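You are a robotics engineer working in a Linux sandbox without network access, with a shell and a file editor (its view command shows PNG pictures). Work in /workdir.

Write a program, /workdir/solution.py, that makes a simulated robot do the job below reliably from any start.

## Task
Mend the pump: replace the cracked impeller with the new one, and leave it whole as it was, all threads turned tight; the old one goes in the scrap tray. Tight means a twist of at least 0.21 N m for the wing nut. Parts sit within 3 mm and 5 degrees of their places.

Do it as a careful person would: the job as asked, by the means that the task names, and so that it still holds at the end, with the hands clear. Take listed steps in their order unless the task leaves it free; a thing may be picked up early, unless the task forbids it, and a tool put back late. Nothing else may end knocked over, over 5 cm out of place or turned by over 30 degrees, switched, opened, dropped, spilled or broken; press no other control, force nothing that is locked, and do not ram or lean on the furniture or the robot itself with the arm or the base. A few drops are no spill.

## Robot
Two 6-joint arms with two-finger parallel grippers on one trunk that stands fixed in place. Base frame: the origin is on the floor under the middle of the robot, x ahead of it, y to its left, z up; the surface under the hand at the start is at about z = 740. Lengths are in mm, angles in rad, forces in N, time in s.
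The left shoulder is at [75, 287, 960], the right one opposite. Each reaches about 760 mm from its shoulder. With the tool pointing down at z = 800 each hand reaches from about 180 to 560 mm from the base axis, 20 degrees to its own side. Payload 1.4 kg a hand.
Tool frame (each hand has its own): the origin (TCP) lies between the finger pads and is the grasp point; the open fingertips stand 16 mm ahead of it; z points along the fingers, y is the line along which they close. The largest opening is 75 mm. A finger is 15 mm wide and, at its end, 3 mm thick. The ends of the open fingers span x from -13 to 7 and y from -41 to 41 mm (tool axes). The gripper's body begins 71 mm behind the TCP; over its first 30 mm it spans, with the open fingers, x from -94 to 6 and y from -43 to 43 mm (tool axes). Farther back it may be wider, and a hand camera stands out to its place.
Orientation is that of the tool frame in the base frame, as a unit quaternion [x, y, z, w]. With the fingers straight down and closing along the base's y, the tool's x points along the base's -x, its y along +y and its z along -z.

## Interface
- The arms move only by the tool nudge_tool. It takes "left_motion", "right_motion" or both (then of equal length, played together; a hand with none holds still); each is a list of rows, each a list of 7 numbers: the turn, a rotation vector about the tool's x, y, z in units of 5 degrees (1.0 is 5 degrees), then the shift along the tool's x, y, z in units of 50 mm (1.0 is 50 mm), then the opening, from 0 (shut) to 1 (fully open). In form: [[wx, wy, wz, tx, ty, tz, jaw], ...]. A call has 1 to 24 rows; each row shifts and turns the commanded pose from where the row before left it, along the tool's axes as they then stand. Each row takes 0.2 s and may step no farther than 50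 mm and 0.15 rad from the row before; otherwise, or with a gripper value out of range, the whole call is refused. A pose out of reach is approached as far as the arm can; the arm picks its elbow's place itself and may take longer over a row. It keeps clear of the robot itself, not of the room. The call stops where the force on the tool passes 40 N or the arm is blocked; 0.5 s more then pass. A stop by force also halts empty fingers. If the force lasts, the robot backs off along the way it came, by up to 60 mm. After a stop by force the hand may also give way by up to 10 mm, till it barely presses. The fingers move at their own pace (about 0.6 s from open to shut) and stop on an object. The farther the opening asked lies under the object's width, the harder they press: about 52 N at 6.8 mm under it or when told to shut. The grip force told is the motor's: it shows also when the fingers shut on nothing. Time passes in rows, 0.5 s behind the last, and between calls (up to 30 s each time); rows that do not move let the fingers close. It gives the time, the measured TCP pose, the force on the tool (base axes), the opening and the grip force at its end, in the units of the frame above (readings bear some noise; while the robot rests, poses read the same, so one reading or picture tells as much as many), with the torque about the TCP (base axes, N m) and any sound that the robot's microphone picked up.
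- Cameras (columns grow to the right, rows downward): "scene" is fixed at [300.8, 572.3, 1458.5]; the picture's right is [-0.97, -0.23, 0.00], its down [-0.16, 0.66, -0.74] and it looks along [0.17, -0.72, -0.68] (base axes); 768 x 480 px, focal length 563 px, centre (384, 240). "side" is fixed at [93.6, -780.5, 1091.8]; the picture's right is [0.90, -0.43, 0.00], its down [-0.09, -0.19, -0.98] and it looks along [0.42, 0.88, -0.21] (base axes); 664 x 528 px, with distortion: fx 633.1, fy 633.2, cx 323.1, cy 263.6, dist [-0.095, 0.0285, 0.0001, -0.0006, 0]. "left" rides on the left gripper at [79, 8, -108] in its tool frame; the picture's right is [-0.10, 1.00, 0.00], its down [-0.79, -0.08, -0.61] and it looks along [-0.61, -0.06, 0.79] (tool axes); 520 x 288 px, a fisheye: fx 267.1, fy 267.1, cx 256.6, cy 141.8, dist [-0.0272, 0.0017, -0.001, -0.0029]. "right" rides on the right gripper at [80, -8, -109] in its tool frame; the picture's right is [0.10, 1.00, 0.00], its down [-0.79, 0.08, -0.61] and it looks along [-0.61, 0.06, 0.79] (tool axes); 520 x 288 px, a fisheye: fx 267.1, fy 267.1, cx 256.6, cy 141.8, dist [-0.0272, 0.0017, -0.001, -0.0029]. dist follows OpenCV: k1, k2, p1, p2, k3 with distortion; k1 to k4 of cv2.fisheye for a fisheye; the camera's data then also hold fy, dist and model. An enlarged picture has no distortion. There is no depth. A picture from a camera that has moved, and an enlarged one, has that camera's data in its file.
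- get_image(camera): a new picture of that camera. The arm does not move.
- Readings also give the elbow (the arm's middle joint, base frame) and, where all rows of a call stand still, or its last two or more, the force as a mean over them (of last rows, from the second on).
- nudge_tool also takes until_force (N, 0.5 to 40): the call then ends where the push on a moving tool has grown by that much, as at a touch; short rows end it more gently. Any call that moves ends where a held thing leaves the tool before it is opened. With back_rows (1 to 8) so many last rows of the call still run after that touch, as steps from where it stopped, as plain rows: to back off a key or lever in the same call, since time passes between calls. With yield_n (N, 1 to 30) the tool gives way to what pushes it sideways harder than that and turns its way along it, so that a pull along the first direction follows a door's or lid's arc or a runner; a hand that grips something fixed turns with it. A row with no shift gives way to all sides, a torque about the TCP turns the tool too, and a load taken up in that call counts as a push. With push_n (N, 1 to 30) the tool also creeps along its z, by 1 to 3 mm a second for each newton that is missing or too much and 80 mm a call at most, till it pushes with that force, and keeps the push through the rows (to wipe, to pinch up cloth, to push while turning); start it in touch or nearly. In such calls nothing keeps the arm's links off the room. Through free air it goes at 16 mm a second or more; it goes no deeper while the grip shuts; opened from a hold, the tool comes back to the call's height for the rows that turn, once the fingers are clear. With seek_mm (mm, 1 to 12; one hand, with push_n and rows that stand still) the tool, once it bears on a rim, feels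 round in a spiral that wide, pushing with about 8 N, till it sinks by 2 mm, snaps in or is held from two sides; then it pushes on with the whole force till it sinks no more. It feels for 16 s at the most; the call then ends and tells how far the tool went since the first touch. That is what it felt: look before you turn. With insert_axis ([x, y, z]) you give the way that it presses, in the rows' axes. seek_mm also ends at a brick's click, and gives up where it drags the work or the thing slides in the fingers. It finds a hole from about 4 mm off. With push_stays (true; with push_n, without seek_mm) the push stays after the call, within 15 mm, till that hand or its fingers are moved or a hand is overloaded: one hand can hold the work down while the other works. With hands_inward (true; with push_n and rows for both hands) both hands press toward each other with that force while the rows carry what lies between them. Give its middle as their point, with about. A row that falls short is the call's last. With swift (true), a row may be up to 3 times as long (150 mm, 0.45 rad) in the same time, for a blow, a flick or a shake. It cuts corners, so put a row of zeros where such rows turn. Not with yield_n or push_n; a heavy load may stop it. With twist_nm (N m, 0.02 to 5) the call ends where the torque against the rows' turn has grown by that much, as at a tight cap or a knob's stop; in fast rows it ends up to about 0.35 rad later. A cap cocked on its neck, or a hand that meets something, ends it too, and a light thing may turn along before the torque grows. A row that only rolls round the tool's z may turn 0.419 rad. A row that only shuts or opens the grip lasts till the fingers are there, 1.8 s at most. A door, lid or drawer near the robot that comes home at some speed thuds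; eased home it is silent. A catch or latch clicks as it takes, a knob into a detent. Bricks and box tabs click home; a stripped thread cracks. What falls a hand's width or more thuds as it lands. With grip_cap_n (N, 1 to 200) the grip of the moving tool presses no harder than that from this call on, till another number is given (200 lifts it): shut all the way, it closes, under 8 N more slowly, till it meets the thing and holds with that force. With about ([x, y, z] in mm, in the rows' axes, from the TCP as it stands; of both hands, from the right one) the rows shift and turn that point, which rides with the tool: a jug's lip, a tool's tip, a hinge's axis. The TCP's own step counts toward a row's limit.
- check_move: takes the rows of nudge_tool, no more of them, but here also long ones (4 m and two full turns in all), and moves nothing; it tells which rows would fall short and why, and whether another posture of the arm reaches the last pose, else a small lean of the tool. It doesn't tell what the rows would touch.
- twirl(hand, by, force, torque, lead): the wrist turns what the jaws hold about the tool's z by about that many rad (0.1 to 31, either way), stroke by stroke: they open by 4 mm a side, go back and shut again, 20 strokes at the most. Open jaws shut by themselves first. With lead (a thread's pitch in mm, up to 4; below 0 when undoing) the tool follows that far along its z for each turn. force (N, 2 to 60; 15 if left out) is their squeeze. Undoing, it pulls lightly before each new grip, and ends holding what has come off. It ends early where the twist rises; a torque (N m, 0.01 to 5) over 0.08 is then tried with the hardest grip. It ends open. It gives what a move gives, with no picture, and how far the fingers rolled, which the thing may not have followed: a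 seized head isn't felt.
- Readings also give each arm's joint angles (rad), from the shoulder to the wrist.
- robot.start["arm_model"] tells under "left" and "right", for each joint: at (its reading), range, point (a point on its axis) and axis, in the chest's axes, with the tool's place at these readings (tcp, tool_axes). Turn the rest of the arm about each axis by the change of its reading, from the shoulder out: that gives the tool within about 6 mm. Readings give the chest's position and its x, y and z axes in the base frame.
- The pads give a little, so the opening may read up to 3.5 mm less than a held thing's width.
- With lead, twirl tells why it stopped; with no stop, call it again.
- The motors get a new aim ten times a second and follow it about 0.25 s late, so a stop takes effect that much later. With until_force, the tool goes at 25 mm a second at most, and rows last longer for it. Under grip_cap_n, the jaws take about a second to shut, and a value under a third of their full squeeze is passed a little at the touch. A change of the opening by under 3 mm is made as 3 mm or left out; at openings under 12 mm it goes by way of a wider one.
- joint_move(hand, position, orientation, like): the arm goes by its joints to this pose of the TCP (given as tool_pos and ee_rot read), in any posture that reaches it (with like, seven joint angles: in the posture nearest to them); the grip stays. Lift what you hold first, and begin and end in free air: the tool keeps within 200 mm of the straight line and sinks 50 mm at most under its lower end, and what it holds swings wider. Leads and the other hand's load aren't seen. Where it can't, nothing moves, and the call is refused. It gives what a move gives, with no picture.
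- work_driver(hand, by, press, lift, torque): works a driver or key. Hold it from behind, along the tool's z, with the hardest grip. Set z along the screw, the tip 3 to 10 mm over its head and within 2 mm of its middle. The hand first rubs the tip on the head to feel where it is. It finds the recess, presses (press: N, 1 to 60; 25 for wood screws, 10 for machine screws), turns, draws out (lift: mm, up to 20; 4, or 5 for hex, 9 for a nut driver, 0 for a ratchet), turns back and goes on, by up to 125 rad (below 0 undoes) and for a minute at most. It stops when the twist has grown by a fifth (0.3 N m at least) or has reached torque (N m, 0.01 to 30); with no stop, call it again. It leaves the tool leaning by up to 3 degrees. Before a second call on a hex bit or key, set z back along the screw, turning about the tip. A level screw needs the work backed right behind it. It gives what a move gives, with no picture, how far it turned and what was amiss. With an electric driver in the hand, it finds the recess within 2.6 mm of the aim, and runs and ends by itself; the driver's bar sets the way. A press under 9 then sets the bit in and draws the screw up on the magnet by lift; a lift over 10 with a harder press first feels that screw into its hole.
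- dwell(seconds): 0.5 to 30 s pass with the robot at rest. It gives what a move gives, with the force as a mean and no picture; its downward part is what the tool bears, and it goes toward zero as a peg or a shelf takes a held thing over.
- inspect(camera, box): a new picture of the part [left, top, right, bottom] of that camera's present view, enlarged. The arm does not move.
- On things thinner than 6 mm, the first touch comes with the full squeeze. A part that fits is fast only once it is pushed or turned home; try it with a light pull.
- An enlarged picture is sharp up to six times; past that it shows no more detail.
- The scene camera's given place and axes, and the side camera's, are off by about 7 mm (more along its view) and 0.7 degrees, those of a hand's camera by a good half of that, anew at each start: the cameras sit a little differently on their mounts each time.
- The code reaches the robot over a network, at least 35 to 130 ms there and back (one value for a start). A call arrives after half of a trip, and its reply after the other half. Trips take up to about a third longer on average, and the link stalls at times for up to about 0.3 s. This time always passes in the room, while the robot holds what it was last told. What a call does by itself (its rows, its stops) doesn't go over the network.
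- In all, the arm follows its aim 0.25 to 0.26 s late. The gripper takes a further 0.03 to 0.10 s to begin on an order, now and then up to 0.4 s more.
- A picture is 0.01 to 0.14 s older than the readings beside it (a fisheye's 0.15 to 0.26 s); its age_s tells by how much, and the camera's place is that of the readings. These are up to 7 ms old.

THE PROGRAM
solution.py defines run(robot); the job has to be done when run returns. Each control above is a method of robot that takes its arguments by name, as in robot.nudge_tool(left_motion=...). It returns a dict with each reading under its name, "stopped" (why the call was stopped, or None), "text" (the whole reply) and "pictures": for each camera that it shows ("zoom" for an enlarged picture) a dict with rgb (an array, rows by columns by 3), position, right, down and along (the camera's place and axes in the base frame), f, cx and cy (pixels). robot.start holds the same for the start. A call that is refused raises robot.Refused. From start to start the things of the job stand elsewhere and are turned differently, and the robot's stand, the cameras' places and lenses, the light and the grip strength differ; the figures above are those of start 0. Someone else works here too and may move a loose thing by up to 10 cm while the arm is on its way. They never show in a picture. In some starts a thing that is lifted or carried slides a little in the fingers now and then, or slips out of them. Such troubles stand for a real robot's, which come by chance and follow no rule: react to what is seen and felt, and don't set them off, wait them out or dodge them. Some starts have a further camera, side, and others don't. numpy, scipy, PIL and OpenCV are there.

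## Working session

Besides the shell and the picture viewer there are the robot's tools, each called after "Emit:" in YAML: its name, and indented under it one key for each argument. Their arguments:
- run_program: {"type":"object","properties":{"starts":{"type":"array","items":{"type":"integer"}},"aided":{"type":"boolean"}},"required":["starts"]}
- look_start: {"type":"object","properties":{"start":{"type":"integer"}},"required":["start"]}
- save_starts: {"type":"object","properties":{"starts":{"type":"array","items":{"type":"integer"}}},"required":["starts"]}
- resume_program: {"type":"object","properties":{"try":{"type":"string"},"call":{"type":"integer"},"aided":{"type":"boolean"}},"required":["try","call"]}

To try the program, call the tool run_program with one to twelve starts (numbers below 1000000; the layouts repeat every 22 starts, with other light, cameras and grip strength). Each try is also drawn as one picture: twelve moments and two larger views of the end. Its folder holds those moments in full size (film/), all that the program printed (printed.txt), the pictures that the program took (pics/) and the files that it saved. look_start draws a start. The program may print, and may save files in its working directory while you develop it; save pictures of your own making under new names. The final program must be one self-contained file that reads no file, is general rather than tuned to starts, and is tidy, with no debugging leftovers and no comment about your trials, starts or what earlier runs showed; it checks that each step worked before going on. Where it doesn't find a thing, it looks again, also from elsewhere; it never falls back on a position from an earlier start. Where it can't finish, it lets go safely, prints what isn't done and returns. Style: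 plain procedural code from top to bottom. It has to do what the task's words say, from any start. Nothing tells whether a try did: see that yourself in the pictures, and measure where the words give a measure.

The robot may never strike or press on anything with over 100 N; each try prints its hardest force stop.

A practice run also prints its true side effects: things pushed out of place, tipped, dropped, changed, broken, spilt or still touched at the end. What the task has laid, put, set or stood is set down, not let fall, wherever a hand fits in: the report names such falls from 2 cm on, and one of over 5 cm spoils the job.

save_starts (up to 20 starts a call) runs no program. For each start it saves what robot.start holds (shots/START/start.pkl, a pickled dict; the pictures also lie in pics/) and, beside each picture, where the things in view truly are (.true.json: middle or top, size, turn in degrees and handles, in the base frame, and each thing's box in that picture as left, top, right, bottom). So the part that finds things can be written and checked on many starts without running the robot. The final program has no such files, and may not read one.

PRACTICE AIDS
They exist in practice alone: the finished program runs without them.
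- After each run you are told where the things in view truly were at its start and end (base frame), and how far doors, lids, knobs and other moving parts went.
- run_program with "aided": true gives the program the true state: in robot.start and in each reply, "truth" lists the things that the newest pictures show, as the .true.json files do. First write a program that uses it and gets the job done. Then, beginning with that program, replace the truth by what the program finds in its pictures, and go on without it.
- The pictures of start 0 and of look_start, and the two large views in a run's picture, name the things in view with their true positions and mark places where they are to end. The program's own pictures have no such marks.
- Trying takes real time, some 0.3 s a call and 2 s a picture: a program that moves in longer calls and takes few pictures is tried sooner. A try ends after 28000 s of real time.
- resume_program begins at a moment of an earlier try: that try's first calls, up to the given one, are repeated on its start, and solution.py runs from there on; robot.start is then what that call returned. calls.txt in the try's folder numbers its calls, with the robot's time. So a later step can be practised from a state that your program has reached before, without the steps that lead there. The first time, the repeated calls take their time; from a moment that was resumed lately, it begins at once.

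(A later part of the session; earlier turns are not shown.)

```bash
cd /workdir; cat dev/harness.py dev/common_x.py dev/x_short.py dev/kv.py dev/common.py dev/lg.sh dev/sub.py build.sh; cat dev/mock.py; ls runs | tail -12; ls runs/025_start15 | head -50
```

```text
# ======== dev harness
import pickle, os, sys, time, builtins
np.set_printoptions(precision=2, suppress=True, linewidth=220)
DEV = dict(n=0, log=[], out=None, truth={}, t0=time.time())
def say(*a):
    if DEV['out'] is None: DEV['out'] = open('log.txt', 'w')
    builtins.print(f"#{DEV['n']}|{time.time()-DEV['t0']:.0f}s", *[round(float(x), 2) if isinstance(x, (float, np.floating)) else x for x in a], file=DEV['out'], flush=True)
def deg(x): return np.r_[x[:3], np.degrees(x[3:])]
def desc(T):
    return f"{T[:3,3].round(1)} yaw {yaw_of(T):.1f} tilt {min(tilt_of(T),180-tilt_of(T)):.1f}"
def take_truth(r):
    for t in r.get('truth') or []:
        if 'centre' in t or 'name' in t:
            key = t['name']
            DEV['truth'].setdefault(key, [])
    if r.get('truth'):
        DEV['last'] = r['truth']
class Spy:
    def __init__(self, robot):
        self.robot = robot; self.start = robot.start; self.Refused = robot.Refused; take_truth(robot.start)
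    def __getattr__(self, name):
        def call(**k):
            r = getattr(self.robot, name)(**k); DEV['n'] += 1; DEV['reply'] = r; take_truth(r)
            if name not in ('get_image', 'inspect', 'check_move'):
                hs = [h for h in HANDS if h + '_motion' in k] or [k.get('hand', 'right')]; h = hs[0]
                extra = [l for l in r['text'].split('\n') if l and not l.startswith(('time:', 'left_', 'right_', 'chest', 'left joints', 'right joints'))]
                if DEV.get('verbose') or extra:
                    say('  ', name, h, len(k.get(h + '_motion', [])), {a: b for a, b in k.items() if 'motion' not in a} or '', 't', r['time'], r[h + '_tool_pos'], 'F', r[h + '_contact_force'], 'T', r[h + '_wrist_torque'], 'gap', r[h + '_finger_gap'], r[h + '_grip_force'], [e[:150] for e in extra] or '')
            return r
        return call
def keep(picture, tag=''):
    os.makedirs('k', exist_ok=True)
    p = {a: b for a, b in picture.items() if a != 'maps' and not isinstance(a, tuple)}
    p['rgb'] = cv2.imencode('.png', p['rgb'])[1]
    p.update(tag=tag, truth=DEV.get('last'), mount=ARM[p['of']]['mount'] if p.get('of') in ARM else None, place=dict(PLACE), stand=JOB['stand'], holds=ARM[p['of']]['holds'] if p.get('of') in ARM else None, grasp=ARM[p['of']].get('grasp') if p.get('of') in ARM else None)
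    pickle.dump(p, open(f"k/{DEV['n']:04d}_{tag}.pkl", 'wb')); return picture
def checkpoint(name):
    st = dict(ARM=ARM, JOB={a: b for a, b in JOB.items() if a != 'robot'}, PLACE=PLACE, n=DEV['n'], start={a: b for a, b in JOB['robot'].start.items()})
    pickle.dump(st, open(f'cp_{name}.pkl', 'wb')); say('checkpoint', name)
def restore(robot, path):
    st = pickle.load(open('/workdir/runs/' + path, 'rb'))
    ARM.update(st['ARM']); JOB.update(st['JOB']); PLACE.update(st['PLACE']); DEV['n'] = st['n']
    for h in HANDS: ARM[h].setdefault('load', 0.0); ARM[h].setdefault('trim', np.zeros(6))
    spy = Spy(robot); spy.start = st['start']; JOB['robot'] = spy; return spy
def truths(*names):
    return [(t['name'], t.get('centre'), {a: b for a, b in t.items() if a not in ('name', 'centre', 'box', 'box_px')}) for t in DEV.get('last', []) if any(n in t['name'] for n in names)]
def state(hand, tag=''):
    a = ARM[hand]; say(tag, desc(tool_pose(hand)), 'F', a['force'], 'T', a['torque'], 'gap', a['gap'], a['grip'])
def tr(*n): say([(t[0], t[1], t[2].get('yaw'), t[2].get('tilt'), t[2].get('foot_top_z')) for t in truths(*n)])
def spied(name, after, before=None):
    inner = globals()[name]
    def outer(*a, **k):
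        if before: before(*a, **k)
        try: r = inner(*a, **k)
        except Trouble as e:
            if not getattr(e, 'told', 0): e.told = 1; say('!!', name, e); [state(h) for h in HANDS if h in [x for x in a if isinstance(x, str)]]
            raise
        after(r, *a, **k); return r
    globals()[name] = outer
def true_of(name, pose):
    if not DEV.get('last'): return ''
    key = {'ld': 'cracked', 'ew': 'new', 'ov': 'cover', 'ef': 'nut', 'ig': 'nut', 'ra': 'tray'}[name[1:3]]
    for t in DEV['last']:
        if t['name'] == 'pump body' and 'centre' in t: DEV['pump'] = np.array(t['centre']) * [1, 1, 0]
    o = DEV.get('pump', np.zeros(3))
    c = [(np.array(t[1]) - o, t[2].get('yaw'), t[2].get('tilt'), t[2].get('foot_top_z')) for t in truths(key) if t[1]]
    return ('true', min(c, key=lambda x: np.hypot(*(x[0] - pose[:3, 3])[:2]))) if c else ''
def _fit(r, pictures, solids, pose, *a, **k): DEV['fit'] = r
spied('fit', _fit)
spied('snap', lambda r, h, w=None: DEV.setdefault('snaps', []).append((DEV['n'], r)))
def flush_snaps():
    n = DEV['n']
    for DEV['n'], p in DEV.pop('snaps', []): keep(p, 'z' if p.get('model') != 'fisheye' else 'w')
    DEV['n'] = n
spied('bearings', lambda r, ps, doubt, *a: (say('bearings', r, doubt, DEV['fit'][1], deg(offset(DEV['fit'][0], at(z=SEAT)))), flush_snaps()))
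def _match(r, p, s, pose, *a): DEV.setdefault('m', []).append((round(float(r[1]), 2), desc(r[0]), deg(offset(r[0], pose)).round(1)))
def _best(*a, end=''): m = DEV.pop('m', None) or [(0,)]; say(*a, len(m), *max(m, key=lambda x: x[0]), end)
spied('match', _match); spied('spot', lambda r, h, n, *a: _best('spot', n, r, end=true_of(n, PLACE[n])))
spied('examine', lambda r, h: _best('examine', r, ARM[h]['squash'], ARM[h]['gap'], end=true_of(ARM[h]['holds'], held_pose(h))))
spied('recognise', lambda r, p, part, poses, *a: (say('recognise r', part['radius'], poses[0][:2, 3].round(), r[1], desc(r[0])), flush_snaps()))
spied('carry_to', lambda r, h, pose, *a: say('carry err', offset(held_pose(h), pose)[:3].round(1), 'trim', ARM[h]['trim'][:3].round(1)))
spied('bear_to', lambda r, h, poses, press=0: say('bear', press, desc(held_pose(h)), 'F', ARM[h]['force'].round(), ARM[h]['gap']))
spied('miss_of', lambda r, *a: say('miss', r))
spied('pinch', lambda r, h, n: state(h, 'pinch ' + n) if 'nut' not in n or not on_pump(n) else 0)
spied('stroke', lambda r, h, n, y, e, *a: say('stroke', round(y), round(e), 'read', desc(tool_pose(h)), 'Tz', ARM[h]['torque'][2], 'F', ARM[h]['force'].round(), ARM[h]['gap'], ARM[h]['grip']))
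spied('let_go', lambda r, h: state(h, 'let go'))
spied('travel', lambda r, h, goal, *a, **k: say('travel', h, desc(tool_pose(h)), 'err', offset(tool_pose(h), goal)[:3].round(1), ARM[h]['gap']))
spied('best_way', lambda r, n, *a: say('way', n, r and r[0], r and desc(r[1])))
spied('parking', lambda r, h, *a: say('parking', a, desc(r)))
spied('anchor', lambda r, p: say('anchor', desc(JOB['stand'])))
spied('enter', lambda r, h, *a: say('== entered', desc(held_pose(h))))
spied('calibrate', lambda r, h: say('mount', h, deg(offset(ARM[h]['mount'], ARM[h]['told_mount']))))
spied('survey', lambda r: (say('== survey', [(n, desc(PLACE[n]), true_of(n, PLACE[n])) for n in ('tray', 'new impeller') if n in PLACE]), cv2.imwrite(f"bare{DEV['n']}.png", JOB['bare'] * np.uint8(255)), checkpoint(f"s{DEV['n']}")))
for _n in ('move', 'play', 'reach_for', 'regrip', 'come_to_nut', 'do_up', 'unscrew', 'park', 'fetch', 'set_down', 'find', 'find_pump', 'look'): spied(_n, lambda *a, **k: 0)
def _done(r, step, name): say('== done', step.__name__, name, 't', DEV['reply'].get('time')); checkpoint(f"{DEV['n']}")
spied('attempt', _done)
spied('free_hands', lambda r: 0, lambda: say('== free hands'))
def print(*a): say('== PRINT', *a); builtins.print(*a)
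real_run = run
def run(robot):
    try: real_run(Spy(robot))
    except Exception:
        import traceback; say(traceback.format_exc()); raise
    finally: flush_snaps()
    say('== end', DEV['reply'].get('time'))
_fh = free_hands
def free_hands():
    DEV['mishaps'] = DEV.get('mishaps', 0) + 1
    if DEV['mishaps'] == 4: raise Trouble('dev: too many mishaps')
    _fh()
import glob,pickle,sys,re
for f in sorted(glob.glob('/workdir/src/[a-x]_*.py')): exec(open(f).read())
from common import sheet,label
np.set_printoptions(precision=2,suppress=True,linewidth=220)
def deg(x): return np.r_[x[:3],np.degrees(x[3:])]
def desc(T): return f"{T[:3,3].round(1)} yaw {yaw_of(T):.1f} tilt {min(tilt_of(T),180-tilt_of(T)):.1f}"
def kept(run,pat=''):
    out=[]
    for f in sorted(glob.glob(f'/workdir/runs/{run}*/k/*.pkl')):
        if re.search(pat,f.split('/')[-1]):
            p=pickle.load(open(f,'rb'));p['rgb']=cv2.imdecode(p['rgb'],1);p['file']=f.split('/')[-1][:-4];p['run']=f.split('/')[-3];out.append(p)
    return out
def draw(p,items,scale=1,im=None,col=(0,255,0),gap=3):
    if im is None: im=cv2.resize(p['rgb'],None,fx=scale,fy=scale,interpolation=cv2.INTER_CUBIC)
    for solids,T in items:
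        _,px,_=model_edges(p,solids,T,p.get('hand',[]),gap/scale)
        for u,v in np.round((px+.5)*scale-.5).astype(int): im[v,u]=col
    return im
def crop(p,P,r,size=400):
    Q=apply(inv(p['pose']),P);u,v=project(p,Q);s=size/2/(p['f']*r/np.linalg.norm(Q))
    q=dict(p);q['rgb']=cv2.warpAffine(p['rgb'],np.array([[s,0,size/2-.5-s*u],[0,s,size/2-.5-s*v]]),(size,size),flags=cv2.INTER_CUBIC)
    q['f']=p['f']*s;q['cx']=(p['cx']-.5-u)*s+size/2;q['cy']=(p['cy']-.5-v)*s+size/2
    if 'fy' in p:q['fy']=p['fy']*s
    return {a:b for a,b in q.items() if a!='maps' and not isinstance(a,tuple)}
import pickle,json,glob,numpy as np,cv2
def load(s):
    d=pickle.load(open(f'/workdir/shots/{s}/start.pkl','rb'))
    T={}
    for f in glob.glob(f'/workdir/shots/{s}/pics/*.true.json'):
        for t in json.load(open(f))['things']:
            if 'centre' in t:
                T.setdefault(t['name'],[])
                if not any(u['centre']==t['centre'] for u in T[t['name']]): T[t['name']].append(t)
    return d,T
def sheet(ims,cols,path,scale=1):
    h=max(i.shape[0] for i in ims); w=max(i.shape[1] for i in ims)
    rows=(len(ims)+cols-1)//cols
    S=np.zeros((rows*h,cols*w,3),np.uint8)
    for k,i in enumerate(ims):
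        if i.ndim==2: i=np.dstack([i]*3)
        S[k//cols*h:k//cols*h+i.shape[0],k%cols*w:k%cols*w+i.shape[1]]=i
    if scale!=1: S=cv2.resize(S,None,fx=scale,fy=scale,interpolation=cv2.INTER_AREA if scale<1 else cv2.INTER_CUBIC)
    cv2.imwrite(path,S[...,::-1])
def pics(run):
    return [e[1] for e in pickle.load(open(f'/workdir/runs/{run}/log.pkl','rb')) if e[0]=='pic']
def label(im,t,s=0.7):
    im=im.copy(); cv2.putText(im,str(t),(5,22),0,s,(255,0,255),2); return im
#!/bin/bash
# lg.sh run [from-regex]
sed -n "/${2:-.}/,\$p" /workdir/runs/$1*/log.txt | grep -v 'bearings True 2.5 0.[5-9]' | sed 's/  */ /g; s/|[0-9]*s//; s/\[ /[/g; s/\. / /g; s/\.\]/]/g' | cut -c1-${W:-170}
def sub(path, a, b):
    path='/workdir/'+path
    s=open(path).read(); assert s.count(a)==1,(path,a,s.count(a)); open(path,'w').write(s.replace(a,b))
def subdef(path, name, text):
    import re
    path='/workdir/'+path
    s=open(path).read(); m=re.search(r'^def '+name+r'\(.*?(?=^\S|\Z)',s,re.S|re.M); assert m,(path,name)
    tail=s[m.end():]; open(path,'w').write(s[:m.start()]+text.strip('\n')+('\n\n\n' if tail else '\n')+tail if text else s[:m.start()]+tail)
#!/bin/bash
# usage: build.sh experiment.py
cd /workdir; cat src/[a-x]_*.py dev/harness.py "$@" > solution.py; python3 -m py_compile solution.py
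import sys, os, glob, types
sys.path.insert(0, '/workdir/dev')
from common import load
for f in sorted(glob.glob('/workdir/src/[a-x]_*.py')): exec(compile(open(f).read(), f, 'exec'))
exec(open('/workdir/dev/harness.py').read())
W = {}
class Mock:
    class Refused(Exception): pass
    def __init__(s, d): s.start = d; s.r = dict(d); s.aim = {}; s.t = 0; s.minroom = 9
    def nudge_tool(s, **k):
        h = [h for h in HANDS if h + '_motion' in k][0]; a = ARM[h]; rows = k[h + '_motion']; assert 1 <= len(rows) <= 24
        aim = s.aim.get(h, forward(h, a['q'])[0]); q = a['q']
        for r in rows:
            lim = 3 if k.get('swift') else 1
            assert np.linalg.norm(r[3:6]) <= lim and np.radians(5 * np.linalg.norm(r[:3])) <= .15 * lim
            aim = aim @ frame(turn(np.radians(5 * np.array(r[:3]))), 50 * np.array(r[3:6])); q2 = inverse(h, aim, q)
            if q2 is None: say('!!! IK fail'); W['bad'] = W.get('bad', 0) + 1
            else: q = q2
            s.minroom = min(s.minroom, room(h, q))
        s.aim[h] = aim; s.t += .2 * len(rows) + .6; T = forward(h, q)[0]
        if a['holds']:
            n = a['holds']; P = inv(JOB['stand']) @ T @ a['grasp']; floor = MAT; top = 2000
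            if np.hypot(*(P[:2, 3] - PARTS[n]['seat'][:2, 3])) < 25: floor = PARTS[n]['seat'][2, 3] + PARTS[n]['rests_at']; T[:2, 3] -= (P[:2, 3] - PARTS[n]['seat'][:2, 3]) * (P[2, 3] < PARTS[n]['meets'])
            T[2, 3] += max(floor - P[2, 3], 0); q = inverse(h, T, q)
        gap = rows[-1][6] * 75; tool = inv(JOB['stand']) @ T; tz = 0
        if gap == 0:
            n = a['holds'] or min(PLACE, key=lambda n: np.linalg.norm(PLACE[n][:3, 3] + [0, 0, PARTS[n].get('grip_at', 900)] - tool[:3, 3])); gap = 11 if 'imp' in n else 30.8
            if n in NUTS and n in PLACE and W.get('up'): tz = max(0, 836 - PLACE[n][2, 3]) * 360 * .009
        s.r = dict(s.r, **{h + '_joint angles': np.insert(q, 2, 0), h + '_tool_pos': T[:3, 3], h + '_finger_gap': gap, h + '_wrist_torque': [0, 0, tz]}, time=s.t, stopped=None, text='')
        return s.r
def calibrate(hand):
    move(hand, inv(JOB['stand']) @ at(330, SIDE[hand] * 250, 900) @ pointing(0, 0)); move(hand, at(z=70) @ tool_pose(hand))
def snap(hand, w=None): return {}
def look(*a): return {}
def bearings(*a): return True
def spot(hand, name, *a): return True
def examine(hand): return True
def find_on_pump(hand, name): return True
def find_pump(hand):
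    lookout(hand, np.zeros(2))
    if 'bare' not in JOB: anchor(inv(JOB['stand']) @ W['pump'])
def scan(hand, place, names):
    lookout(hand, place); G = GRID
    for n in names: PLACE.setdefault(n, W[n])
    b = (abs(G[..., 0] + 12) < 148) & (abs(G[..., 1]) < 380) & ~((abs(G[..., 0]) < 72) & (abs(G[..., 1]) < 92)) & ~((G[..., 0] > 0) & (abs(G[..., 1]) < 90))
    for x, y, r in ((-95, 175, 8), (-95, 245, 8), (*W['new impeller'][:2, 3], 38), (*W['new impeller'][:2, 3] + [25, 0], 35)): b &= np.hypot(G[..., 0] - x, G[..., 1] - y) > r
    JOB['bare'] = b & ~((abs(G[..., 0] - 85) < 72) & (abs(G[..., 1] + 230) < 68))
_ctn = come_to_nut
def come_to_nut(name): W['last'] = dict(PLACE); return _ctn(name)
_du = do_up
def do_up(name): W['up'] = 1; return _du(name)
exec(open('/workdir/dev/common_x.py').read())
def checkpoint(n): pass
def keep(*a): pass
STEPS = [(globals()[s.__name__ if s.__name__ != 'outer' else s], n, w) for s, n, w in STEPS]
os.makedirs('/tmp/mock', exist_ok=True); os.chdir('/tmp/mock')
for s in map(int, sys.argv[1:]):
    d, T = load(s); W.clear(); c = np.array(T['pump body'][0]['centre']) * [1, 1, 0]; W['pump'] = at(*c)
    t = T['new impeller'][0]; W['new impeller'] = at(*(np.array(t['centre']) - c)[:2], MAT, t['yaw'] + 90); W['tray'] = at(70, -230, MAT)
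    DEV.update(n=0, out=open(f'log{s}.txt', 'w'), t0=time.time()); m = Mock(d); run(m); DEV['out'].close()
    L = open(f'log{s}.txt').read().split('\n')
    builtins.print(s, c[:2], 'calls', DEV['n'], 't', round(m.t), 'cpu', round(time.time() - DEV['t0']), 'room', round(m.minroom, 2), 'bad', W.get('bad'), [l.split(' ', 1)[1][:90] for l in L if '!!' in l][:3])
    builtins.print('    ', *[' '.join(l.split()[1:]).replace('(None,) ','').replace('752.','').split('] yaw')[0].split(' [-3')[0].split(' [ ')[0] if 0 else (' '.join(l.split('parking')[1].replace('(None,)','').split('752')[0].split()) if 'parking' in l else l.split('way')[1].split('[')[0].strip()+'/'+l.split()[-1]) for l in L if 'parking' in l or ' way ' in l], sep=' | ')
023_start1
023_start14
023_start15
023_start3
024_start1
024_start14
024_start15
024_start3
025_start1
025_start14
025_start15
025_start3
bare339.png
bare436.png
bare44.png
calls.txt
cp_157.pkl
cp_270.pkl
cp_295.pkl
cp_s339.pkl
cp_s436.pkl
cp_s44.pkl
film
film.png
k
log.txt
pics
printed.txt
solution.py
```

```bash
cd /workdir; grep == runs/025_start1/log.txt | cut -c1-200; W=150 dev/lg.sh 025_start1/ '== done scrap' | grep -v '^#[0-9]* stroke' | head -120
```

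```text
#47|84s == survey [('tray', '[  68.  -231.1  753.7] yaw -0.2 tilt 0.8', ('true', (array([  70., -230.,  764.]), -90.0, 0, [752.0, 777.0]))), ('new impeller', '[-17.6 162.  752.9] yaw 44.4 tilt 0.2', (
#156|356s == done take_off left nut t None
#264|597s == done take_off right nut t None
#291|651s == done take_off cover t None
#328|740s == done scrap old impeller t None
#382|928s == entered [  0.6   1.2 802.2] yaw 60.2 tilt 0.1
#387|936s == done put_on new impeller t None
#411|988s == entered [  0.1  -0.  832.3] yaw -0.0 tilt 0.1
#416|995s == done put_on cover t None
#438|1034s == entered [  0.1  58.2 841.8] yaw 160.5 tilt 0.3
#573|1355s == done screw_on left nut t None
#602|1415s == entered [ -1.5 -58.  841.2] yaw 40.0 tilt 0.2
#732|1717s == done screw_on right nut t None
#732|1717s == free hands
#737|1725s == end 1021.2sed: can't read /workdir/runs/025_start1/*/log.txt: No such file or directory
```

```bash
cd /workdir; sed -i 's#runs/$1\*/log.txt#runs/$1/log.txt#' dev/lg.sh; W=170 dev/lg.sh 025_start1 '== done take_off cover' | head -105
```

```text
#291 == done take_off cover t None
#291 checkpoint 291
#291 way old impeller right [-3.2 -1.9 49.2] yaw 30.0 tilt 15.0
#293 travel left [-150.2 314.6 989.5] yaw 0.9 tilt 0.3 err [1.9 -1.1 -0.5] 45.3
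#295 travel right [-2.7 -1.9 909 ] yaw 30.1 tilt 15.1 err [0.6 -0 2.8] 31.9
#297 spot old impeller True 1 0.82 [-0.1 -0.1 802.2] yaw 0.1 tilt 0.1 [-0.1 -0.1 0.2 0 -0 0.1] ('true', (array([0., 0., 824]), -90.0, 0, [802.0, 846.0]))
#300 spot old impeller True 1 0.82 [-0.1 -0.1 802.2] yaw 0.3 tilt 0.0 [-0 0 0 0 0 0.2] ('true', (array([0., 0., 824]), -90.0, 0, [802.0, 846.0]))
#304 pinch old impeller [-3.3 -1.1 852.6] yaw 30.3 tilt 15.2 F [-0.08 -1.2 -0.2 ] T [0.08 -0.01 0.03] gap 16.5 56.0
#305 bear -2 [0.1 0.4 803.3] yaw 0.1 tilt 0.1 F [1 -0 -4] 16.9
#306 bear -5 [-0.1 0.5 804.3] yaw 0.2 tilt 0.1 F [3 3 -3] 16.9
#307 bear -8 [0.2 0.3 806.3] yaw 0.1 tilt 0.1 F [-3 -3 -10] 16.9
#308 bear -11 [0.7 0.7 809.4] yaw 0.2 tilt 0.1 F [4 4 -10] 16.9
#309 bear -11 [0.9 0.1 812.8] yaw 0.2 tilt 0.2 F [1 1 -10] 16.9
#310 bear -11 [0.9 0.4 816.5] yaw 0.2 tilt 0.1 F [-1 -1 -11] 16.9
#311 bear -11 [0.7 0.5 822.8] yaw 0.2 tilt 0.1 F [5 4 -9] 16.9
#312 bear -11 [0.5 0.4 825.3] yaw 0.2 tilt 0.1 F [2 2 -10] 16.9
#313 bear -14 [15.1 14.9 877.1] yaw 0.4 tilt 6.6 F [3 3 0] 16.9
#315 travel right [60.7 -233 866.9] yaw 29.9 tilt 15.2 err [-3.8 -0.6 -1.1] 16.9
#317 spot tray True 1 0.49 [69 -231.5 752.6] yaw -0.0 tilt 0.7 [1.1 -0.4 -1.1 0.1 0.2 0.2] ('true', (array([70., -230., 764]), -90.0, 0, [752.0, 777.0]))
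#319 examine True 0.0 16.9 22 0.6 [64.3 -232.2 817.3] yaw -0.4 tilt 0.6 [-0.2 0.1 -0.3 0.2 -0 -0.3] ('true', (array([64., -230., 838]), -90.0, 0, [816.0, 861.0]))
#320 carry err [-1 0.6 -1 ] trim [1.9 0.8 -1.7]
#321 bear 0 [67.9 -229.9 756.1] yaw 0.3 tilt 0.3 F [0 -1 3] 16.9
#324 let go [67 -232.9 843.4] yaw 30.3 tilt 15.6 F [3.18 1.15 0.3 ] T [-0.05 0.05 -0.07] gap 31.9 0.0
#326 spot old impeller True 1 0.74 [68.5 -232.3 756.7] yaw 0.2 tilt 0.1 [0.6 -2.3 0.4 -0 0.2 -0 ] ('true', (array([69., -229., 778]), -90.0, 0, [756.0, 800.0]))
#328 spot tray True 1 0.47 [68.8 -232.6 752.6] yaw -0.0 tilt 0.6 [-0.3 -1.1 -0.1 0.1 0 -0 ] ('true', (array([70., -230., 764]), -90.0, 0, [752.0, 777.0]))
#328 == done scrap old impeller t None
#328 checkpoint 328
#328 way new impeller left [-3.2 1.9 49.2] yaw -30.0 tilt 15.0
#330 travel right [-138.5 -422.9 991.3] yaw 1.2 tilt 0.7 err [2.1 1.4 1.3] 31.9
#332 travel left [-21.5 161.9 854.9] yaw 14.3 tilt 14.5 err [-0.5 0.8 -2.3] 32.3
#334 spot new impeller True 1 0.7 [-16.9 161.7 752.4] yaw 44.5 tilt 0.1 [0.7 -0.3 -0.5 0 -0.1 0.1] ('true', (array([-17., 160., 774]), -165.0, 0, [752.0, 796.0]))
#337 spot new impeller True 1 0.71 [-16.8 161.7 752.5] yaw 44.4 tilt 0.3 [0.2 0.1 0.1 0.2 0 -0 ] ('true', (array([-17., 160., 774]), -165.0, 0, [752.0, 796.0]))
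#340 pinch new impeller [-20.8 160.3 802.6] yaw 14.4 tilt 15.0 F [-0.39 -0.41 2.2 ] T [-0.04 0.02 0.01] gap 10.8 56.0
#342 travel left [-4.4 -1.6 913.8] yaw 29.9 tilt 15.1 err [-0.6 0.6 -0.5] 10.8
#344 examine True 0.34 10.8 22 0.53 [0.2 -0.2 862.1] yaw 59.7 tilt 0.7 [0.5 0.1 -0.2 -0.4 0.6 -0.4] ('true', (array([0., -1., 885]), -150.0, 0, [863.0, 907.0]))
#345 carry err [-1 0.6 -1.2] trim [1.2 -0.3 3 ]
#346 carry err [-2.1 0.8 -0.5] trim [2 -0.5 3.2]
#347 bear 0 [0.9 0 835.3] yaw 60.1 tilt 0.1 F [1 -0 0] 10.8
#349 examine True 0.34 10.8 22 0.55 [0.5 -0.8 835.6] yaw 59.8 tilt 0.1 [-0.4 -0.2 0.4 0.1 -0 -0.2] ('true', (array([0., -1., 858]), -150.0, 1, [835.0, 881.0]))
#349 miss [0.49 -0.14]
#350 bear 2 [0.8 -0.3 835.9] yaw 59.7 tilt 0.3 F [2 -1 4] 10.8
#351 bear 6 [0.3 -0.4 835.1] yaw 59.5 tilt 0.3 F [-1 0 6] 10.8
#352 bear 1 [0.6 -0.4 835.8] yaw 59.8 tilt 0.2 F [-0 0 0] 10.8
#353 bear 2 [1.7 0.6 835.7] yaw 59.7 tilt 0.4 F [0 -1 2] 10.8
#354 bear 6 [0.8 -0.1 835.4] yaw 59.7 tilt 0.4 F [-0 -1 6] 10.8
#355 bear 10 [0.6 0.5 834.8] yaw 59.8 tilt 0.2 F [-4 2 8] 10.8
#356 bear 14 [0.1 0.2 834.5] yaw 59.7 tilt 0.3 F [-2 1 13] 10.8
#357 bear 18 [0.1 0.7 833.9] yaw 59.9 tilt 0.2 F [-2 1 17] 10.8
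#358 bear 22 [0.1 0.8 833.5] yaw 59.8 tilt 0.3 F [-2 2 20] 10.8
#359 bear 26 [-1.4 2.4 831.4] yaw 59.9 tilt 0.3 F [-2 1 25] 10.8
#360 bear 30 [-3 3.4 826.8] yaw 59.9 tilt 1.0 F [-2 1 28] 10.8
#361 bear 30 [-2.9 3 826.6] yaw 59.9 tilt 0.7 F [-2 0 30] 10.8
#362 bear 1 [2.9 -1.2 836.3] yaw 60.1 tilt 0.6 F [-0 -0 -1] 10.8
#363 carry err [2 -0.5 -0.9] trim [1.1 -0.2 3.7]
#364 bear 0 [0.7 0.1 836 ] yaw 60.0 tilt 0.5 F [3 -1 3] 10.8
#366 examine True 0.34 10.8 22 0.57 [0.2 -0.5 835.6] yaw 60.0 tilt 0.2 [-0.1 0.2 0.1 0.2 0.2 -0 ] ('true', (array([0., -1., 858]), -149.0, 1, [835.0, 881.0]))
#366 miss [0.3 -0.16]
#367 bear 2 [0.7 0.3 835.6] yaw 60.0 tilt 0.3 F [-3 3 1] 10.8
#368 bear 6 [0.7 0.1 835.3] yaw 59.6 tilt 0.4 F [-0 -1 6] 10.8
#369 bear 1 [-1.3 0.1 835.9] yaw 59.9 tilt 0.0 F [-0 0 0] 10.8
#370 bear 2 [0.2 0.3 833.5] yaw 60.1 tilt 0.3 F [2 -2 0] 15.8
#371 bear 6 [0.2 0.4 829.1] yaw 59.7 tilt 0.2 F [-0 1 4] 16.9
#372 bear 6 [0.3 0.8 828.8] yaw 59.7 tilt 0.2 F [-0 -0 7] 16.9
#373 bear 10 [0.6 0.9 826.5] yaw 59.8 tilt 0.2 F [-0 0 8] 16.9
#374 bear 14 [0.2 1.1 824.6] yaw 59.7 tilt 0.3 F [2 -1 15] 16.9
#375 bear 18 [-0.4 1.4 823.7] yaw 59.8 tilt 0.3 F [-2 1 18] 16.9
#376 bear 22 [-1.3 1.1 812.4] yaw 60.0 tilt 0.5 F [1 -0 18] 16.9
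#377 bear 20 [-0.9 1.6 808.4] yaw 60.1 tilt 0.4 F [-0 0 18] 16.9
#378 bear 20 [-0.5 2.1 802.3] yaw 60.0 tilt 0.5 F [-2 1 17] 16.9
#379 bear 20 [-0.5 2.1 802 ] yaw 60.0 tilt 0.4 F [-1 -0 19] 16.9
#380 bear 24 [-0.8 2.2 799.5] yaw 60.1 tilt 0.4 F [0 0 23] 16.9
#381 bear 28 [-3.1 3.3 797.8] yaw 60.1 tilt 0.8 F [-0 1 25] 16.9
#382 bear 1 [0.6 1.2 802.2] yaw 60.2 tilt 0.1 F [-1 1 1] 16.9
#382 == entered [0.6 1.2 802.2] yaw 60.2 tilt 0.1
#385 let go [-3.4 -2 890.9] yaw 30.6 tilt 16.3 F [-4.04 2.54 -1 ] T [-0.01 -0.01 -0.03] gap 31.9 0.2
#387 spot new impeller True 1 0.76 [0 0 802.4] yaw 59.9 tilt 0.3 [0 0 0.4 0.1 -0.2 -0.1] ('true', (array([0., 0., 824]), -149.0, 1, [802.0, 847.0]))
#387 == done put_on new impeller t None
#387 checkpoint 387
#387 way cover left [-3.2 1.9 22.2] yaw -30.0 tilt 15.0
#389 travel left [-18.9 297.8 834.8] yaw 9.2 tilt 15.0 err [1.7 -0.4 3.1] 44.9
#391 spot cover True 1 0.75 [-16.2 297.5 754.7] yaw 38.9 tilt 0.3 [0.7 -1.4 0.2 0.1 -0.1 -0.1] ('true', (array([-17., 295., 763]), -51.0, 0, [752.0, 775.0]))
#394 spot cover True 1 0.76 [-16.6 298.5 754.6] yaw 39.0 tilt 0.5 [-0.3 1.1 -0.1 0.1 -0.2 0.1] ('true', (array([-17., 295., 763]), -51.0, 0, [752.0, 775.0]))
#397 pinch cover [-20.1 298.6 777.7] yaw 9.1 tilt 15.1 F [1.71 -0.67 1.7 ] T [0.15 0.16 0.01] gap 30.4 56.3
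#399 travel left [-2.1 2.9 902.6] yaw -29.6 tilt 15.1 err [0.8 1.2 1.1] 30.4
#401 examine True 0.0 30.4 1 0.79 [-0.4 1.8 879.5] yaw -0.2 tilt 0.3 [-0.3 0.1 1 -0 0.4 -0.2] ('true', (array([0., 1., 891]), -90.0, 0, [878.0, 903.0]))
#402 carry err [-0.3 0.9 1.2] trim [0.6 -0.4 0.4]
#403 carry err [-0.6 -0.1 -0.9] trim [0.9 -0.3 0.9]
#404 bear 0 [0.2 -0.1 843.2] yaw -0.1 tilt 0.0 F [1 -0 -2] 30.4
#406 examine True 0.0 30.4 1 0.76 [-0.3 0.5 842.6] yaw 0.0 tilt 0.4 [-0.1 -0 -0 0.1 0.2 0.1] ('true', (array([0., 0., 854]), -90.0, 0, [842.0, 866.0]))
#406 miss [-0.11 -0.47]
#407 bear 2 [-0.3 0.4 836.9] yaw -0.0 tilt 0.1 F [-0 -1 -2] 30.4
#408 bear 2 [-0.4 -0.2 832.2] yaw -0.1 tilt 0.0 F [-3 2 -1] 30.4
#409 bear 2 [-0.4 -0.3 832.3] yaw -0.1 tilt 0.0 F [-1 1 -1] 30.4
#410 bear 6 [-0.2 0.4 832 ] yaw -0.0 tilt 0.0 F [1 -1 4] 30.4
#411 bear 1 [0.1 -0 832.3] yaw -0.0 tilt 0.1 F [-1 1 -2] 30.4
#411 == entered [0.1 -0 832.3] yaw -0.0 tilt 0.1
#414 let go [-1.2 0.8 891.4] yaw -29.7 tilt 15.3 F [2.71 -0.76 0 ] T [-0.04 0.03 0.01] gap 45.3 0.0
#416 spot cover True 1 0.66 [0 0.2 832.1] yaw 0.2 tilt 0.3 [0 0.2 0.1 0.3 0.1 0.2] ('true', (array([0., 0., 844]), -90.0, 0, [832.0, 855.0]))
#416 == done put_on cover t None
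#416 checkpoint 416
#416 way left nut left [3.7 -0 21.7] yaw 180.0 tilt 15.0
#418 travel left [-95.3 124.2 829.9] yaw -24.6 tilt 14.7 err [0.2 1.3 -0.1] 45.3
#420 spot left nut True 1 0.59 [-93.5 121.4 753.3] yaw 155.3 tilt 0.3 [-1.3 -0.1 0 -0 -0.1 0.1] ('true', (array([-90., 119., 762]), 65.0, 0, [752.0, 773.0]))
#423 spot left nut True 1 0.56 [-93.9 121.6 753.5] yaw 155.4 tilt 0.2 [-0.5 0.2 0.2 -0.1 0 0.1] ('true', (array([-90., 119., 762]), 65.0, 0, [752.0, 773.0]))
#426 pinch left nut [-96.8 123.8 775.1] yaw -24.4 tilt 14.8 F [-0.82 1.09 -0.1 ] T [0.01 -0.01 -0.02] gap 30.8 56.4
```

```bash
cd /workdir; W=130 dev/lg.sh 025_start3 'pinch new imp' | sed '/== done put_on new/q' | grep -v 'carry err' | cut -c1-150
```

```text
#348 pinch new impeller [-50.4 179.3 802.1] yaw 54.6 tilt 15.0 F [-0.46 -1.41 0.8 ] T [0.01 -0.01 -0.02] gap 10.9 54.4
#350 travel right [-5.3 -2.6 910.4] yaw 30.3 tilt 14.5 err [-1.8 -0.6 -2.7] 10.9
#352 examine True 0.36 10.9 22 0.57 [-3.2 -0.2 861.7] yaw 0.5 tilt 0.1 [-0.6 -0.3 1.2 0.4 -0.3 0.2] ('true', (array([-3., 0., 883]
#355 bear 0 [0.5 -1.8 836.9] yaw -0.2 tilt 0.0 F [3 1 6] 10.9
#357 examine True 0.34 10.9 22 0.59 [1.1 -1.4 835.1] yaw -0.3 tilt 1.3 [1 0.6 -1.9 -0.5 1.1 0 ] ('true', (array([1., -2., 858]), 9
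#357 miss [0.62 -1.69]
#358 bear 2 [1 -0.7 835.1] yaw -0.6 tilt 0.4 F [2 1 4] 10.9
#359 bear 6 [1 -1.2 834.8] yaw -0.7 tilt 0.3 F [2 1 8] 10.9
#360 bear 1 [0.9 -0.5 835.3] yaw -0.5 tilt 0.1 F [0 -1 1] 10.9
#362 bear 0 [-0.5 0.8 835.7] yaw -0.1 tilt 0.0 F [4 2 3] 10.9
#364 examine True 0.34 10.9 22 0.56 [0.1 -0.4 834.9] yaw -0.3 tilt 0.2 [0.1 0.1 -0.3 -0.1 0.2 0 ] ('true', (array([-1., -1., 858])
#364 miss [-0.51 -0.67]
#365 bear 2 [0.2 -0.7 834.6] yaw -0.3 tilt 0.2 F [-3 -1 1] 10.9
#366 bear 6 [0.2 -0.6 834.2] yaw -0.4 tilt 0.4 F [-1 -1 6] 10.9
#367 bear 1 [-0.3 -0.8 834.9] yaw -0.3 tilt 0.1 F [-2 -2 -2] 10.9
#368 bear 2 [-0.5 -0.4 834.8] yaw -0.2 tilt 0.1 F [3 2 3] 10.9
#369 bear 6 [0 -1.9 834.1] yaw -0.5 tilt 0.0 F [-2 -1 6] 10.9
#370 bear 10 [0.1 -2.3 833.9] yaw -0.5 tilt 0.1 F [3 1 11] 10.9
#371 bear 14 [-1 -1.4 833.4] yaw -0.4 tilt 0.2 F [-2 0 15] 10.9
#372 bear 18 [-1 -1.7 833.1] yaw -0.3 tilt 0.1 F [-1 -1 18] 10.9
#373 bear 22 [-1.2 -2.1 832.3] yaw -0.2 tilt 0.1 F [-0 -0 24] 10.9
#374 bear 26 [-2.8 -4 830.6] yaw -0.2 tilt 0.4 F [-2 -2 26] 10.9
#375 bear 30 [-4.6 -3.7 826.6] yaw -0.2 tilt 1.0 F [-2 -2 29] 10.9
#376 bear 30 [-3.5 -4.2 826.4] yaw -0.1 tilt 0.7 F [-1 -2 32] 10.9
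#377 bear 1 [0.6 -1.8 834.7] yaw -0.2 tilt 0.5 F [-1 -1 -0] 10.9
#379 bear 0 [1.2 0.5 833 ] yaw 0.0 tilt 0.1 F [-3 -2 -2] 16.0
#381 examine True 0.02 16.0 22 0.67 [-0.5 -0.4 834.9] yaw -0.1 tilt 0.0 [-1.7 -0.9 1.7 0.1 0.1 -0 ] ('true', (array([0., 0., 856])
#381 miss [-1.39 -1.25]
#382 bear 2 [0.3 -0.4 832.9] yaw -0.4 tilt 0.1 F [2 0 1] 17.0
#383 bear 6 [-0.2 -0.9 830.5] yaw -0.3 tilt 0.1 F [0 0 5] 17.0
#384 bear 1 [0.2 -1 831 ] yaw -0.2 tilt 0.1 F [-1 -1 -2] 17.0
#385 bear 2 [0.2 -1.1 831 ] yaw -0.1 tilt 0.1 F [1 2 2] 17.0
#386 bear 6 [0 -1 829.6] yaw -0.0 tilt 0.1 F [-2 -1 5] 17.0
#387 bear 10 [-0.2 -1 829.3] yaw -0.0 tilt 0.1 F [-0 0 10] 17.0
#388 bear 14 [-0.4 -1 827 ] yaw -0.0 tilt 0.1 F [0 -1 12] 17.0
#389 bear 18 [-1.1 -0.8 823.5] yaw -0.0 tilt 0.3 F [-1 -1 16] 17.0
#390 bear 18 [-1 -1 819.8] yaw -0.0 tilt 0.4 F [-1 -1 16] 17.0
#391 bear 18 [-0.9 -1.3 816.7] yaw 0.1 tilt 0.2 F [-2 -1 17] 17.0
#392 bear 18 [-0.3 -2.1 813 ] yaw -0.2 tilt 0.4 F [-0 -0 16] 17.0
#393 bear 18 [-0.3 -2.1 808.3] yaw -0.1 tilt 0.2 F [-1 -0 16] 17.0
#394 bear 18 [-0.7 -1.6 804.3] yaw -0.1 tilt 0.1 F [-0 -0 16] 17.0
#395 bear 18 [-0.5 -2 802.2] yaw -0.2 tilt 0.1 F [-1 0 15] 17.0
#396 bear 22 [-1.6 -1.2 800.3] yaw -0.0 tilt 0.5 F [-1 -0 19] 17.0
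#397 bear 26 [-1.8 -1.7 799.9] yaw -0.0 tilt 0.7 F [-1 -0 22] 17.0
#398 bear 30 [-4 -3.6 797.4] yaw -0.1 tilt 1.2 F [-1 -1 27] 17.0
#399 bear 1 [0.8 -1.4 802.5] yaw -0.2 tilt 0.1 F [1 0 -1] 17.0
#399 == entered [0.8 -1.4 802.5] yaw -0.2 tilt 0.1
#402 let go [-1 -1.9 891.7] yaw 29.8 tilt 16.2 F [0.7 0.02 -0.4 ] T [-0.02 0.02 -0.02] gap 32.0 0.0
#404 spot new impeller True 1 0.88 [0.3 0.1 802 ] yaw -0.0 tilt 0.2 [0.3 0.1 0 -0.2 0 -0 ] ('true', (array([0., 0., 824]), 90.0, 0
#404 == done put_on new impeller t None
```

```bash
cd /workdir; for s in 1 3; do W=190 dev/lg.sh 025_start$s '== done put_on cover' > /tmp/l.txt; grep -B22 '== done screw_on' /tmp/l.txt | grep -v recognise | sed 's/read \[[^]]*\]//' | cut -c1-150; done
```

```text
#540 stroke -51 -63  yaw -90.1 tilt 12.6 Tz 0.02 F [-0 -0 0] 30.8 56.3
#541 stroke -63 -75  yaw -102.4 tilt 12.5 Tz -0.04 F [-4 1 -0] 30.8 55.8
#542 stroke -75 -87  yaw -114.1 tilt 12.7 Tz 0.02 F [-5 2 0] 30.8 55.9
#543 stroke -87 -92  yaw -119.4 tilt 12.7 Tz -0.01 F [0 -0 0] 30.8 55.7
#548 spot left nut True 1 0.67 [-0.1 58.2 836.7] yaw 56.5 tilt 0.1 [-0.4 -0.1 0.5 0.2 -0.1 3.3] ('true', (array([0., 58., 847]), 147.0, 0, [836.0, 857
#551 spot left nut True 1 0.61 [0.3 58.2 836.4] yaw 56.6 tilt 0.2 [0.4 -0 -0.3 0 0 0.1] ('true', (array([0., 58., 847]), 147.0, 0, [836.0, 857.0]))
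#553 stroke 91 79  yaw 51.9 tilt 13.1 Tz 0.07 F [-1 1 1] 30.8 56.2
#554 stroke 79 67  yaw 39.9 tilt 13.0 Tz 0.06 F [1 -0 1] 30.8 55.8
#555 stroke 67 55  yaw 28.0 tilt 13.2 Tz -0.01 F [1 -0 2] 30.8 56.0
#556 stroke 55 43  yaw 16.1 tilt 12.8 Tz 0.07 F [2 -1 1] 30.8 55.8
#557 stroke 43 31  yaw 4.0 tilt 12.9 Tz -0.01 F [-1 -0 1] 30.8 55.7
#558 stroke 31 19  yaw -8.0 tilt 12.8 Tz 0.0 F [-4 1 -0] 30.8 55.7
#559 stroke 19 7  yaw -20.0 tilt 12.7 Tz -0.02 F [2 -1 2] 30.8 55.9
#560 stroke 7 -5  yaw -31.7 tilt 12.6 Tz 0.06 F [1 -1 2] 30.8 56.4
#561 stroke -5 -17  yaw -43.3 tilt 12.7 Tz 0.09 F [1 0 2] 30.8 55.9
#562 stroke -17 -29  yaw -54.5 tilt 12.7 Tz 0.14 F [2 -2 1] 30.8 55.9
#563 stroke -29 -32  yaw -57.4 tilt 12.8 Tz 0.24 F [1 -1 2] 30.8 56.4
#564 stroke -32 -35  yaw -60.1 tilt 12.8 Tz 0.27 F [1 -2 0] 30.8 56.0
#565 stroke -35 -38  yaw -62.9 tilt 12.8 Tz 0.21 F [2 -1 -0] 30.8 55.9
#566 stroke -38 -41  yaw -65.7 tilt 13.1 Tz 0.36 F [-2 0 -0] 30.8 55.9
#567 stroke -41 -44  yaw -68.6 tilt 12.7 Tz 0.35 F [1 -2 1] 30.8 55.7
#573 == done screw_on left nut t None
--
#700 stroke -24 -36  yaw 5.9 tilt 13.0 Tz 0.04 F [1 0 -1] 30.8 55.7
#701 stroke -36 -48  yaw -6.1 tilt 13.2 Tz 0.03 F [-1 -1 -1] 30.8 55.9
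#702 stroke -48 -60  yaw -18.0 tilt 13.5 Tz 0.04 F [2 1 0] 30.8 55.3
#703 stroke -60 -72  yaw -30.1 tilt 13.3 Tz 0.03 F [-2 -2 -0] 30.8 55.9
#704 stroke -72 -84  yaw -42.0 tilt 13.3 Tz 0.06 F [-5 -4 -1] 30.8 55.7
#705 stroke -84 -92  yaw -50.2 tilt 13.3 Tz 0.03 F [-2 -2 -0] 30.8 56.2
#710 spot right nut True 1 0.69 [-0.2 -58.7 836.3] yaw 122.2 tilt 0.4 [-0.2 0 0.1 0 0 -0 ] ('true', (array([0., -58., 847]), 32.0, 0, [836.0, 857.0]))
#713 stroke 88 76  yaw 117.4 tilt 12.8 Tz 0.08 F [-4 -3 0] 30.8 55.8
#714 stroke 76 64  yaw 106.0 tilt 12.8 Tz 0.05 F [0 0 1] 30.8 55.9
#715 stroke 64 52  yaw 93.9 tilt 12.9 Tz 0.11 F [4 2 0] 30.8 56.1
#716 stroke 52 49  yaw 90.8 tilt 12.8 Tz 0.08 F [0 0 0] 30.8 55.7
#717 stroke 49 46  yaw 88.0 tilt 12.6 Tz 0.14 F [-0 -0 1] 30.8 55.9
#718 stroke 46 43  yaw 85.0 tilt 12.6 Tz 0.1 F [1 -0 -1] 30.8 56.5
#719 stroke 43 40  yaw 82.2 tilt 12.5 Tz 0.06 F [1 1 1] 30.8 56.2
#720 stroke 40 28  yaw 70.2 tilt 12.6 Tz 0.07 F [-0 -1 2] 30.8 55.9
#721 stroke 28 16  yaw 59.1 tilt 12.4 Tz 0.29 F [1 0 2] 30.8 55.8
#722 stroke 16 13  yaw 56.3 tilt 12.8 Tz 0.3 F [3 2 2] 30.8 55.6
#723 stroke 13 10  yaw 53.6 tilt 12.8 Tz 0.31 F [2 2 1] 30.8 56.4
#724 stroke 10 7  yaw 50.8 tilt 12.7 Tz 0.34 F [4 2 1] 30.8 55.9
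#725 stroke 7 4  yaw 47.9 tilt 12.8 Tz 0.34 F [1 -0 1] 30.8 56.1
#726 stroke 4 1  yaw 45.0 tilt 12.8 Tz 0.38 F [2 0 2] 30.8 56.2
#732 == done screw_on right nut t None
#584 stroke -67 -79  yaw -41.5 tilt 12.6 Tz 0.07 F [-2 -3 -0] 30.7 55.4
#585 stroke -79 -91  yaw -53.4 tilt 12.8 Tz 0.01 F [-2 -0 -0] 30.7 55.0
#586 stroke -91 -92  yaw -53.8 tilt 12.8 Tz 0.05 F [-0 1 1] 30.7 55.0
#591 spot left nut True 1 0.67 [0.3 58.6 836 ] yaw 119.1 tilt 0.3 [0.3 0.1 0.2 0.2 0.2 0.8] ('true', (array([0., 58., 847]), 30.0, 0, [836.0, 857.0]))
#593 stroke 89 77  yaw 114.6 tilt 12.6 Tz 0.05 F [-0 -1 0] 31.0 54.7
#594 stroke 77 65  yaw 102.8 tilt 12.8 Tz 0.05 F [4 2 2] 31.0 55.8
#595 stroke 65 53  yaw 90.8 tilt 12.8 Tz 0.07 F [2 -0 2] 31.0 55.4
#596 stroke 53 41  yaw 78.6 tilt 12.6 Tz 0.07 F [3 -0 1] 31.0 55.2
#597 stroke 41 29  yaw 66.8 tilt 12.5 Tz 0.0 F [1 -0 1] 31.0 55.8
#598 stroke 29 17  yaw 54.5 tilt 12.4 Tz 0.03 F [3 1 1] 31.0 55.0
#599 stroke 17 5  yaw 42.5 tilt 12.5 Tz 0.04 F [1 -1 -0] 31.0 55.1
#600 stroke 5 -7  yaw 30.8 tilt 12.6 Tz 0.09 F [-1 -0 1] 31.0 55.4
#601 stroke -7 -19  yaw 19.4 tilt 12.7 Tz 0.08 F [-2 -1 0] 31.0 55.1
#602 stroke -19 -31  yaw 8.1 tilt 12.7 Tz 0.25 F [0 1 1] 31.0 54.8
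#603 stroke -31 -34  yaw 5.0 tilt 12.5 Tz 0.2 F [1 -1 -0] 31.0 55.2
#604 stroke -34 -37  yaw 2.3 tilt 12.6 Tz 0.24 F [-1 -1 0] 31.0 55.3
#605 stroke -37 -40  yaw -0.6 tilt 12.6 Tz 0.24 F [-0 -0 -0] 31.0 55.3
#606 stroke -40 -43  yaw -3.6 tilt 12.4 Tz 0.23 F [3 1 0] 31.0 54.6
#607 stroke -43 -46  yaw -5.9 tilt 12.4 Tz 0.33 F [-1 -2 0] 31.0 54.8
#608 stroke -46 -49  yaw -9.2 tilt 12.3 Tz 0.28 F [1 0 -1] 31.0 55.1
#609 stroke -49 -52  yaw -11.8 tilt 12.3 Tz 0.43 F [-4 -4 -0] 31.0 55.2
#615 == done screw_on left nut t None
--
#722 stroke 92 -90  yaw -66.4 tilt 12.9 Tz 0.02 F [1 0 -1] 30.7 54.9
#726 spot right nut True 1 0.71 [0.8 -58.6 837.1] yaw -63.4 tilt 0.1 [0 -0.2 -0.3 0 0.2 3.7] ('true', (array([0., -58., 847]), -153.0, 0, [837.0, 858.
#729 spot right nut True 1 0.66 [0.9 -58.7 837.4] yaw -63.1 tilt 0.3 [0.2 -0.1 0.3 -0.1 0.2 0.3] ('true', (array([0., -58., 847]), -153.0, 0, [837.0, 
#731 stroke 94 -90  yaw -66.3 tilt 13.5 Tz 0.05 F [-2 -0 -0] 30.7 54.9
#735 spot right nut True 1 0.71 [0.9 -58.6 836.7] yaw 113.4 tilt 0.1 [-0 0.1 -0.1 0 0.3 0.5] ('true', (array([0., -58., 847]), 24.0, 0, [836.0, 857.0]
#737 stroke 98 86  yaw 109.2 tilt 12.8 Tz 0.01 F [3 2 -0] 30.7 54.7
#738 stroke 86 74  yaw 97.1 tilt 12.8 Tz 0.08 F [-0 1 1] 30.7 55.0
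#739 stroke 74 62  yaw 84.9 tilt 12.8 Tz 0.07 F [1 -1 -0] 30.7 55.2
#740 stroke 62 50  yaw 73.3 tilt 13.0 Tz -0.02 F [0 -1 0] 30.7 55.1
#741 stroke 50 38  yaw 61.4 tilt 13.0 Tz 0.1 F [2 1 -0] 30.7 54.7
#742 stroke 38 26  yaw 49.8 tilt 12.9 Tz 0.12 F [3 -0 -0] 30.7 54.9
#743 stroke 26 23  yaw 47.0 tilt 12.8 Tz 0.21 F [-1 -2 0] 30.7 55.1
#744 stroke 23 20  yaw 44.0 tilt 12.9 Tz 0.14 F [3 -0 -0] 30.7 55.2
#745 stroke 20 17  yaw 41.3 tilt 12.7 Tz 0.23 F [2 -0 0] 30.7 54.9
#746 stroke 17 14  yaw 38.4 tilt 12.8 Tz 0.25 F [1 -1 -0] 30.7 55.1
#747 stroke 14 11  yaw 35.8 tilt 12.9 Tz 0.25 F [1 0 1] 30.7 55.2
#748 stroke 11 8  yaw 32.9 tilt 12.7 Tz 0.27 F [1 0 0] 30.7 54.9
#749 stroke 8 5  yaw 30.1 tilt 12.9 Tz 0.27 F [1 -2 0] 30.7 54.7
#750 stroke 5 2  yaw 27.1 tilt 12.9 Tz 0.3 F [0 -0 -0] 30.7 55.3
#751 stroke 2 -1  yaw 24.3 tilt 12.9 Tz 0.34 F [1 -2 -1] 30.7 54.9
#752 stroke -1 -4  yaw 21.6 tilt 12.9 Tz 0.39 F [2 -1 0] 30.7 54.9
#758 == done screw_on right nut t None
```

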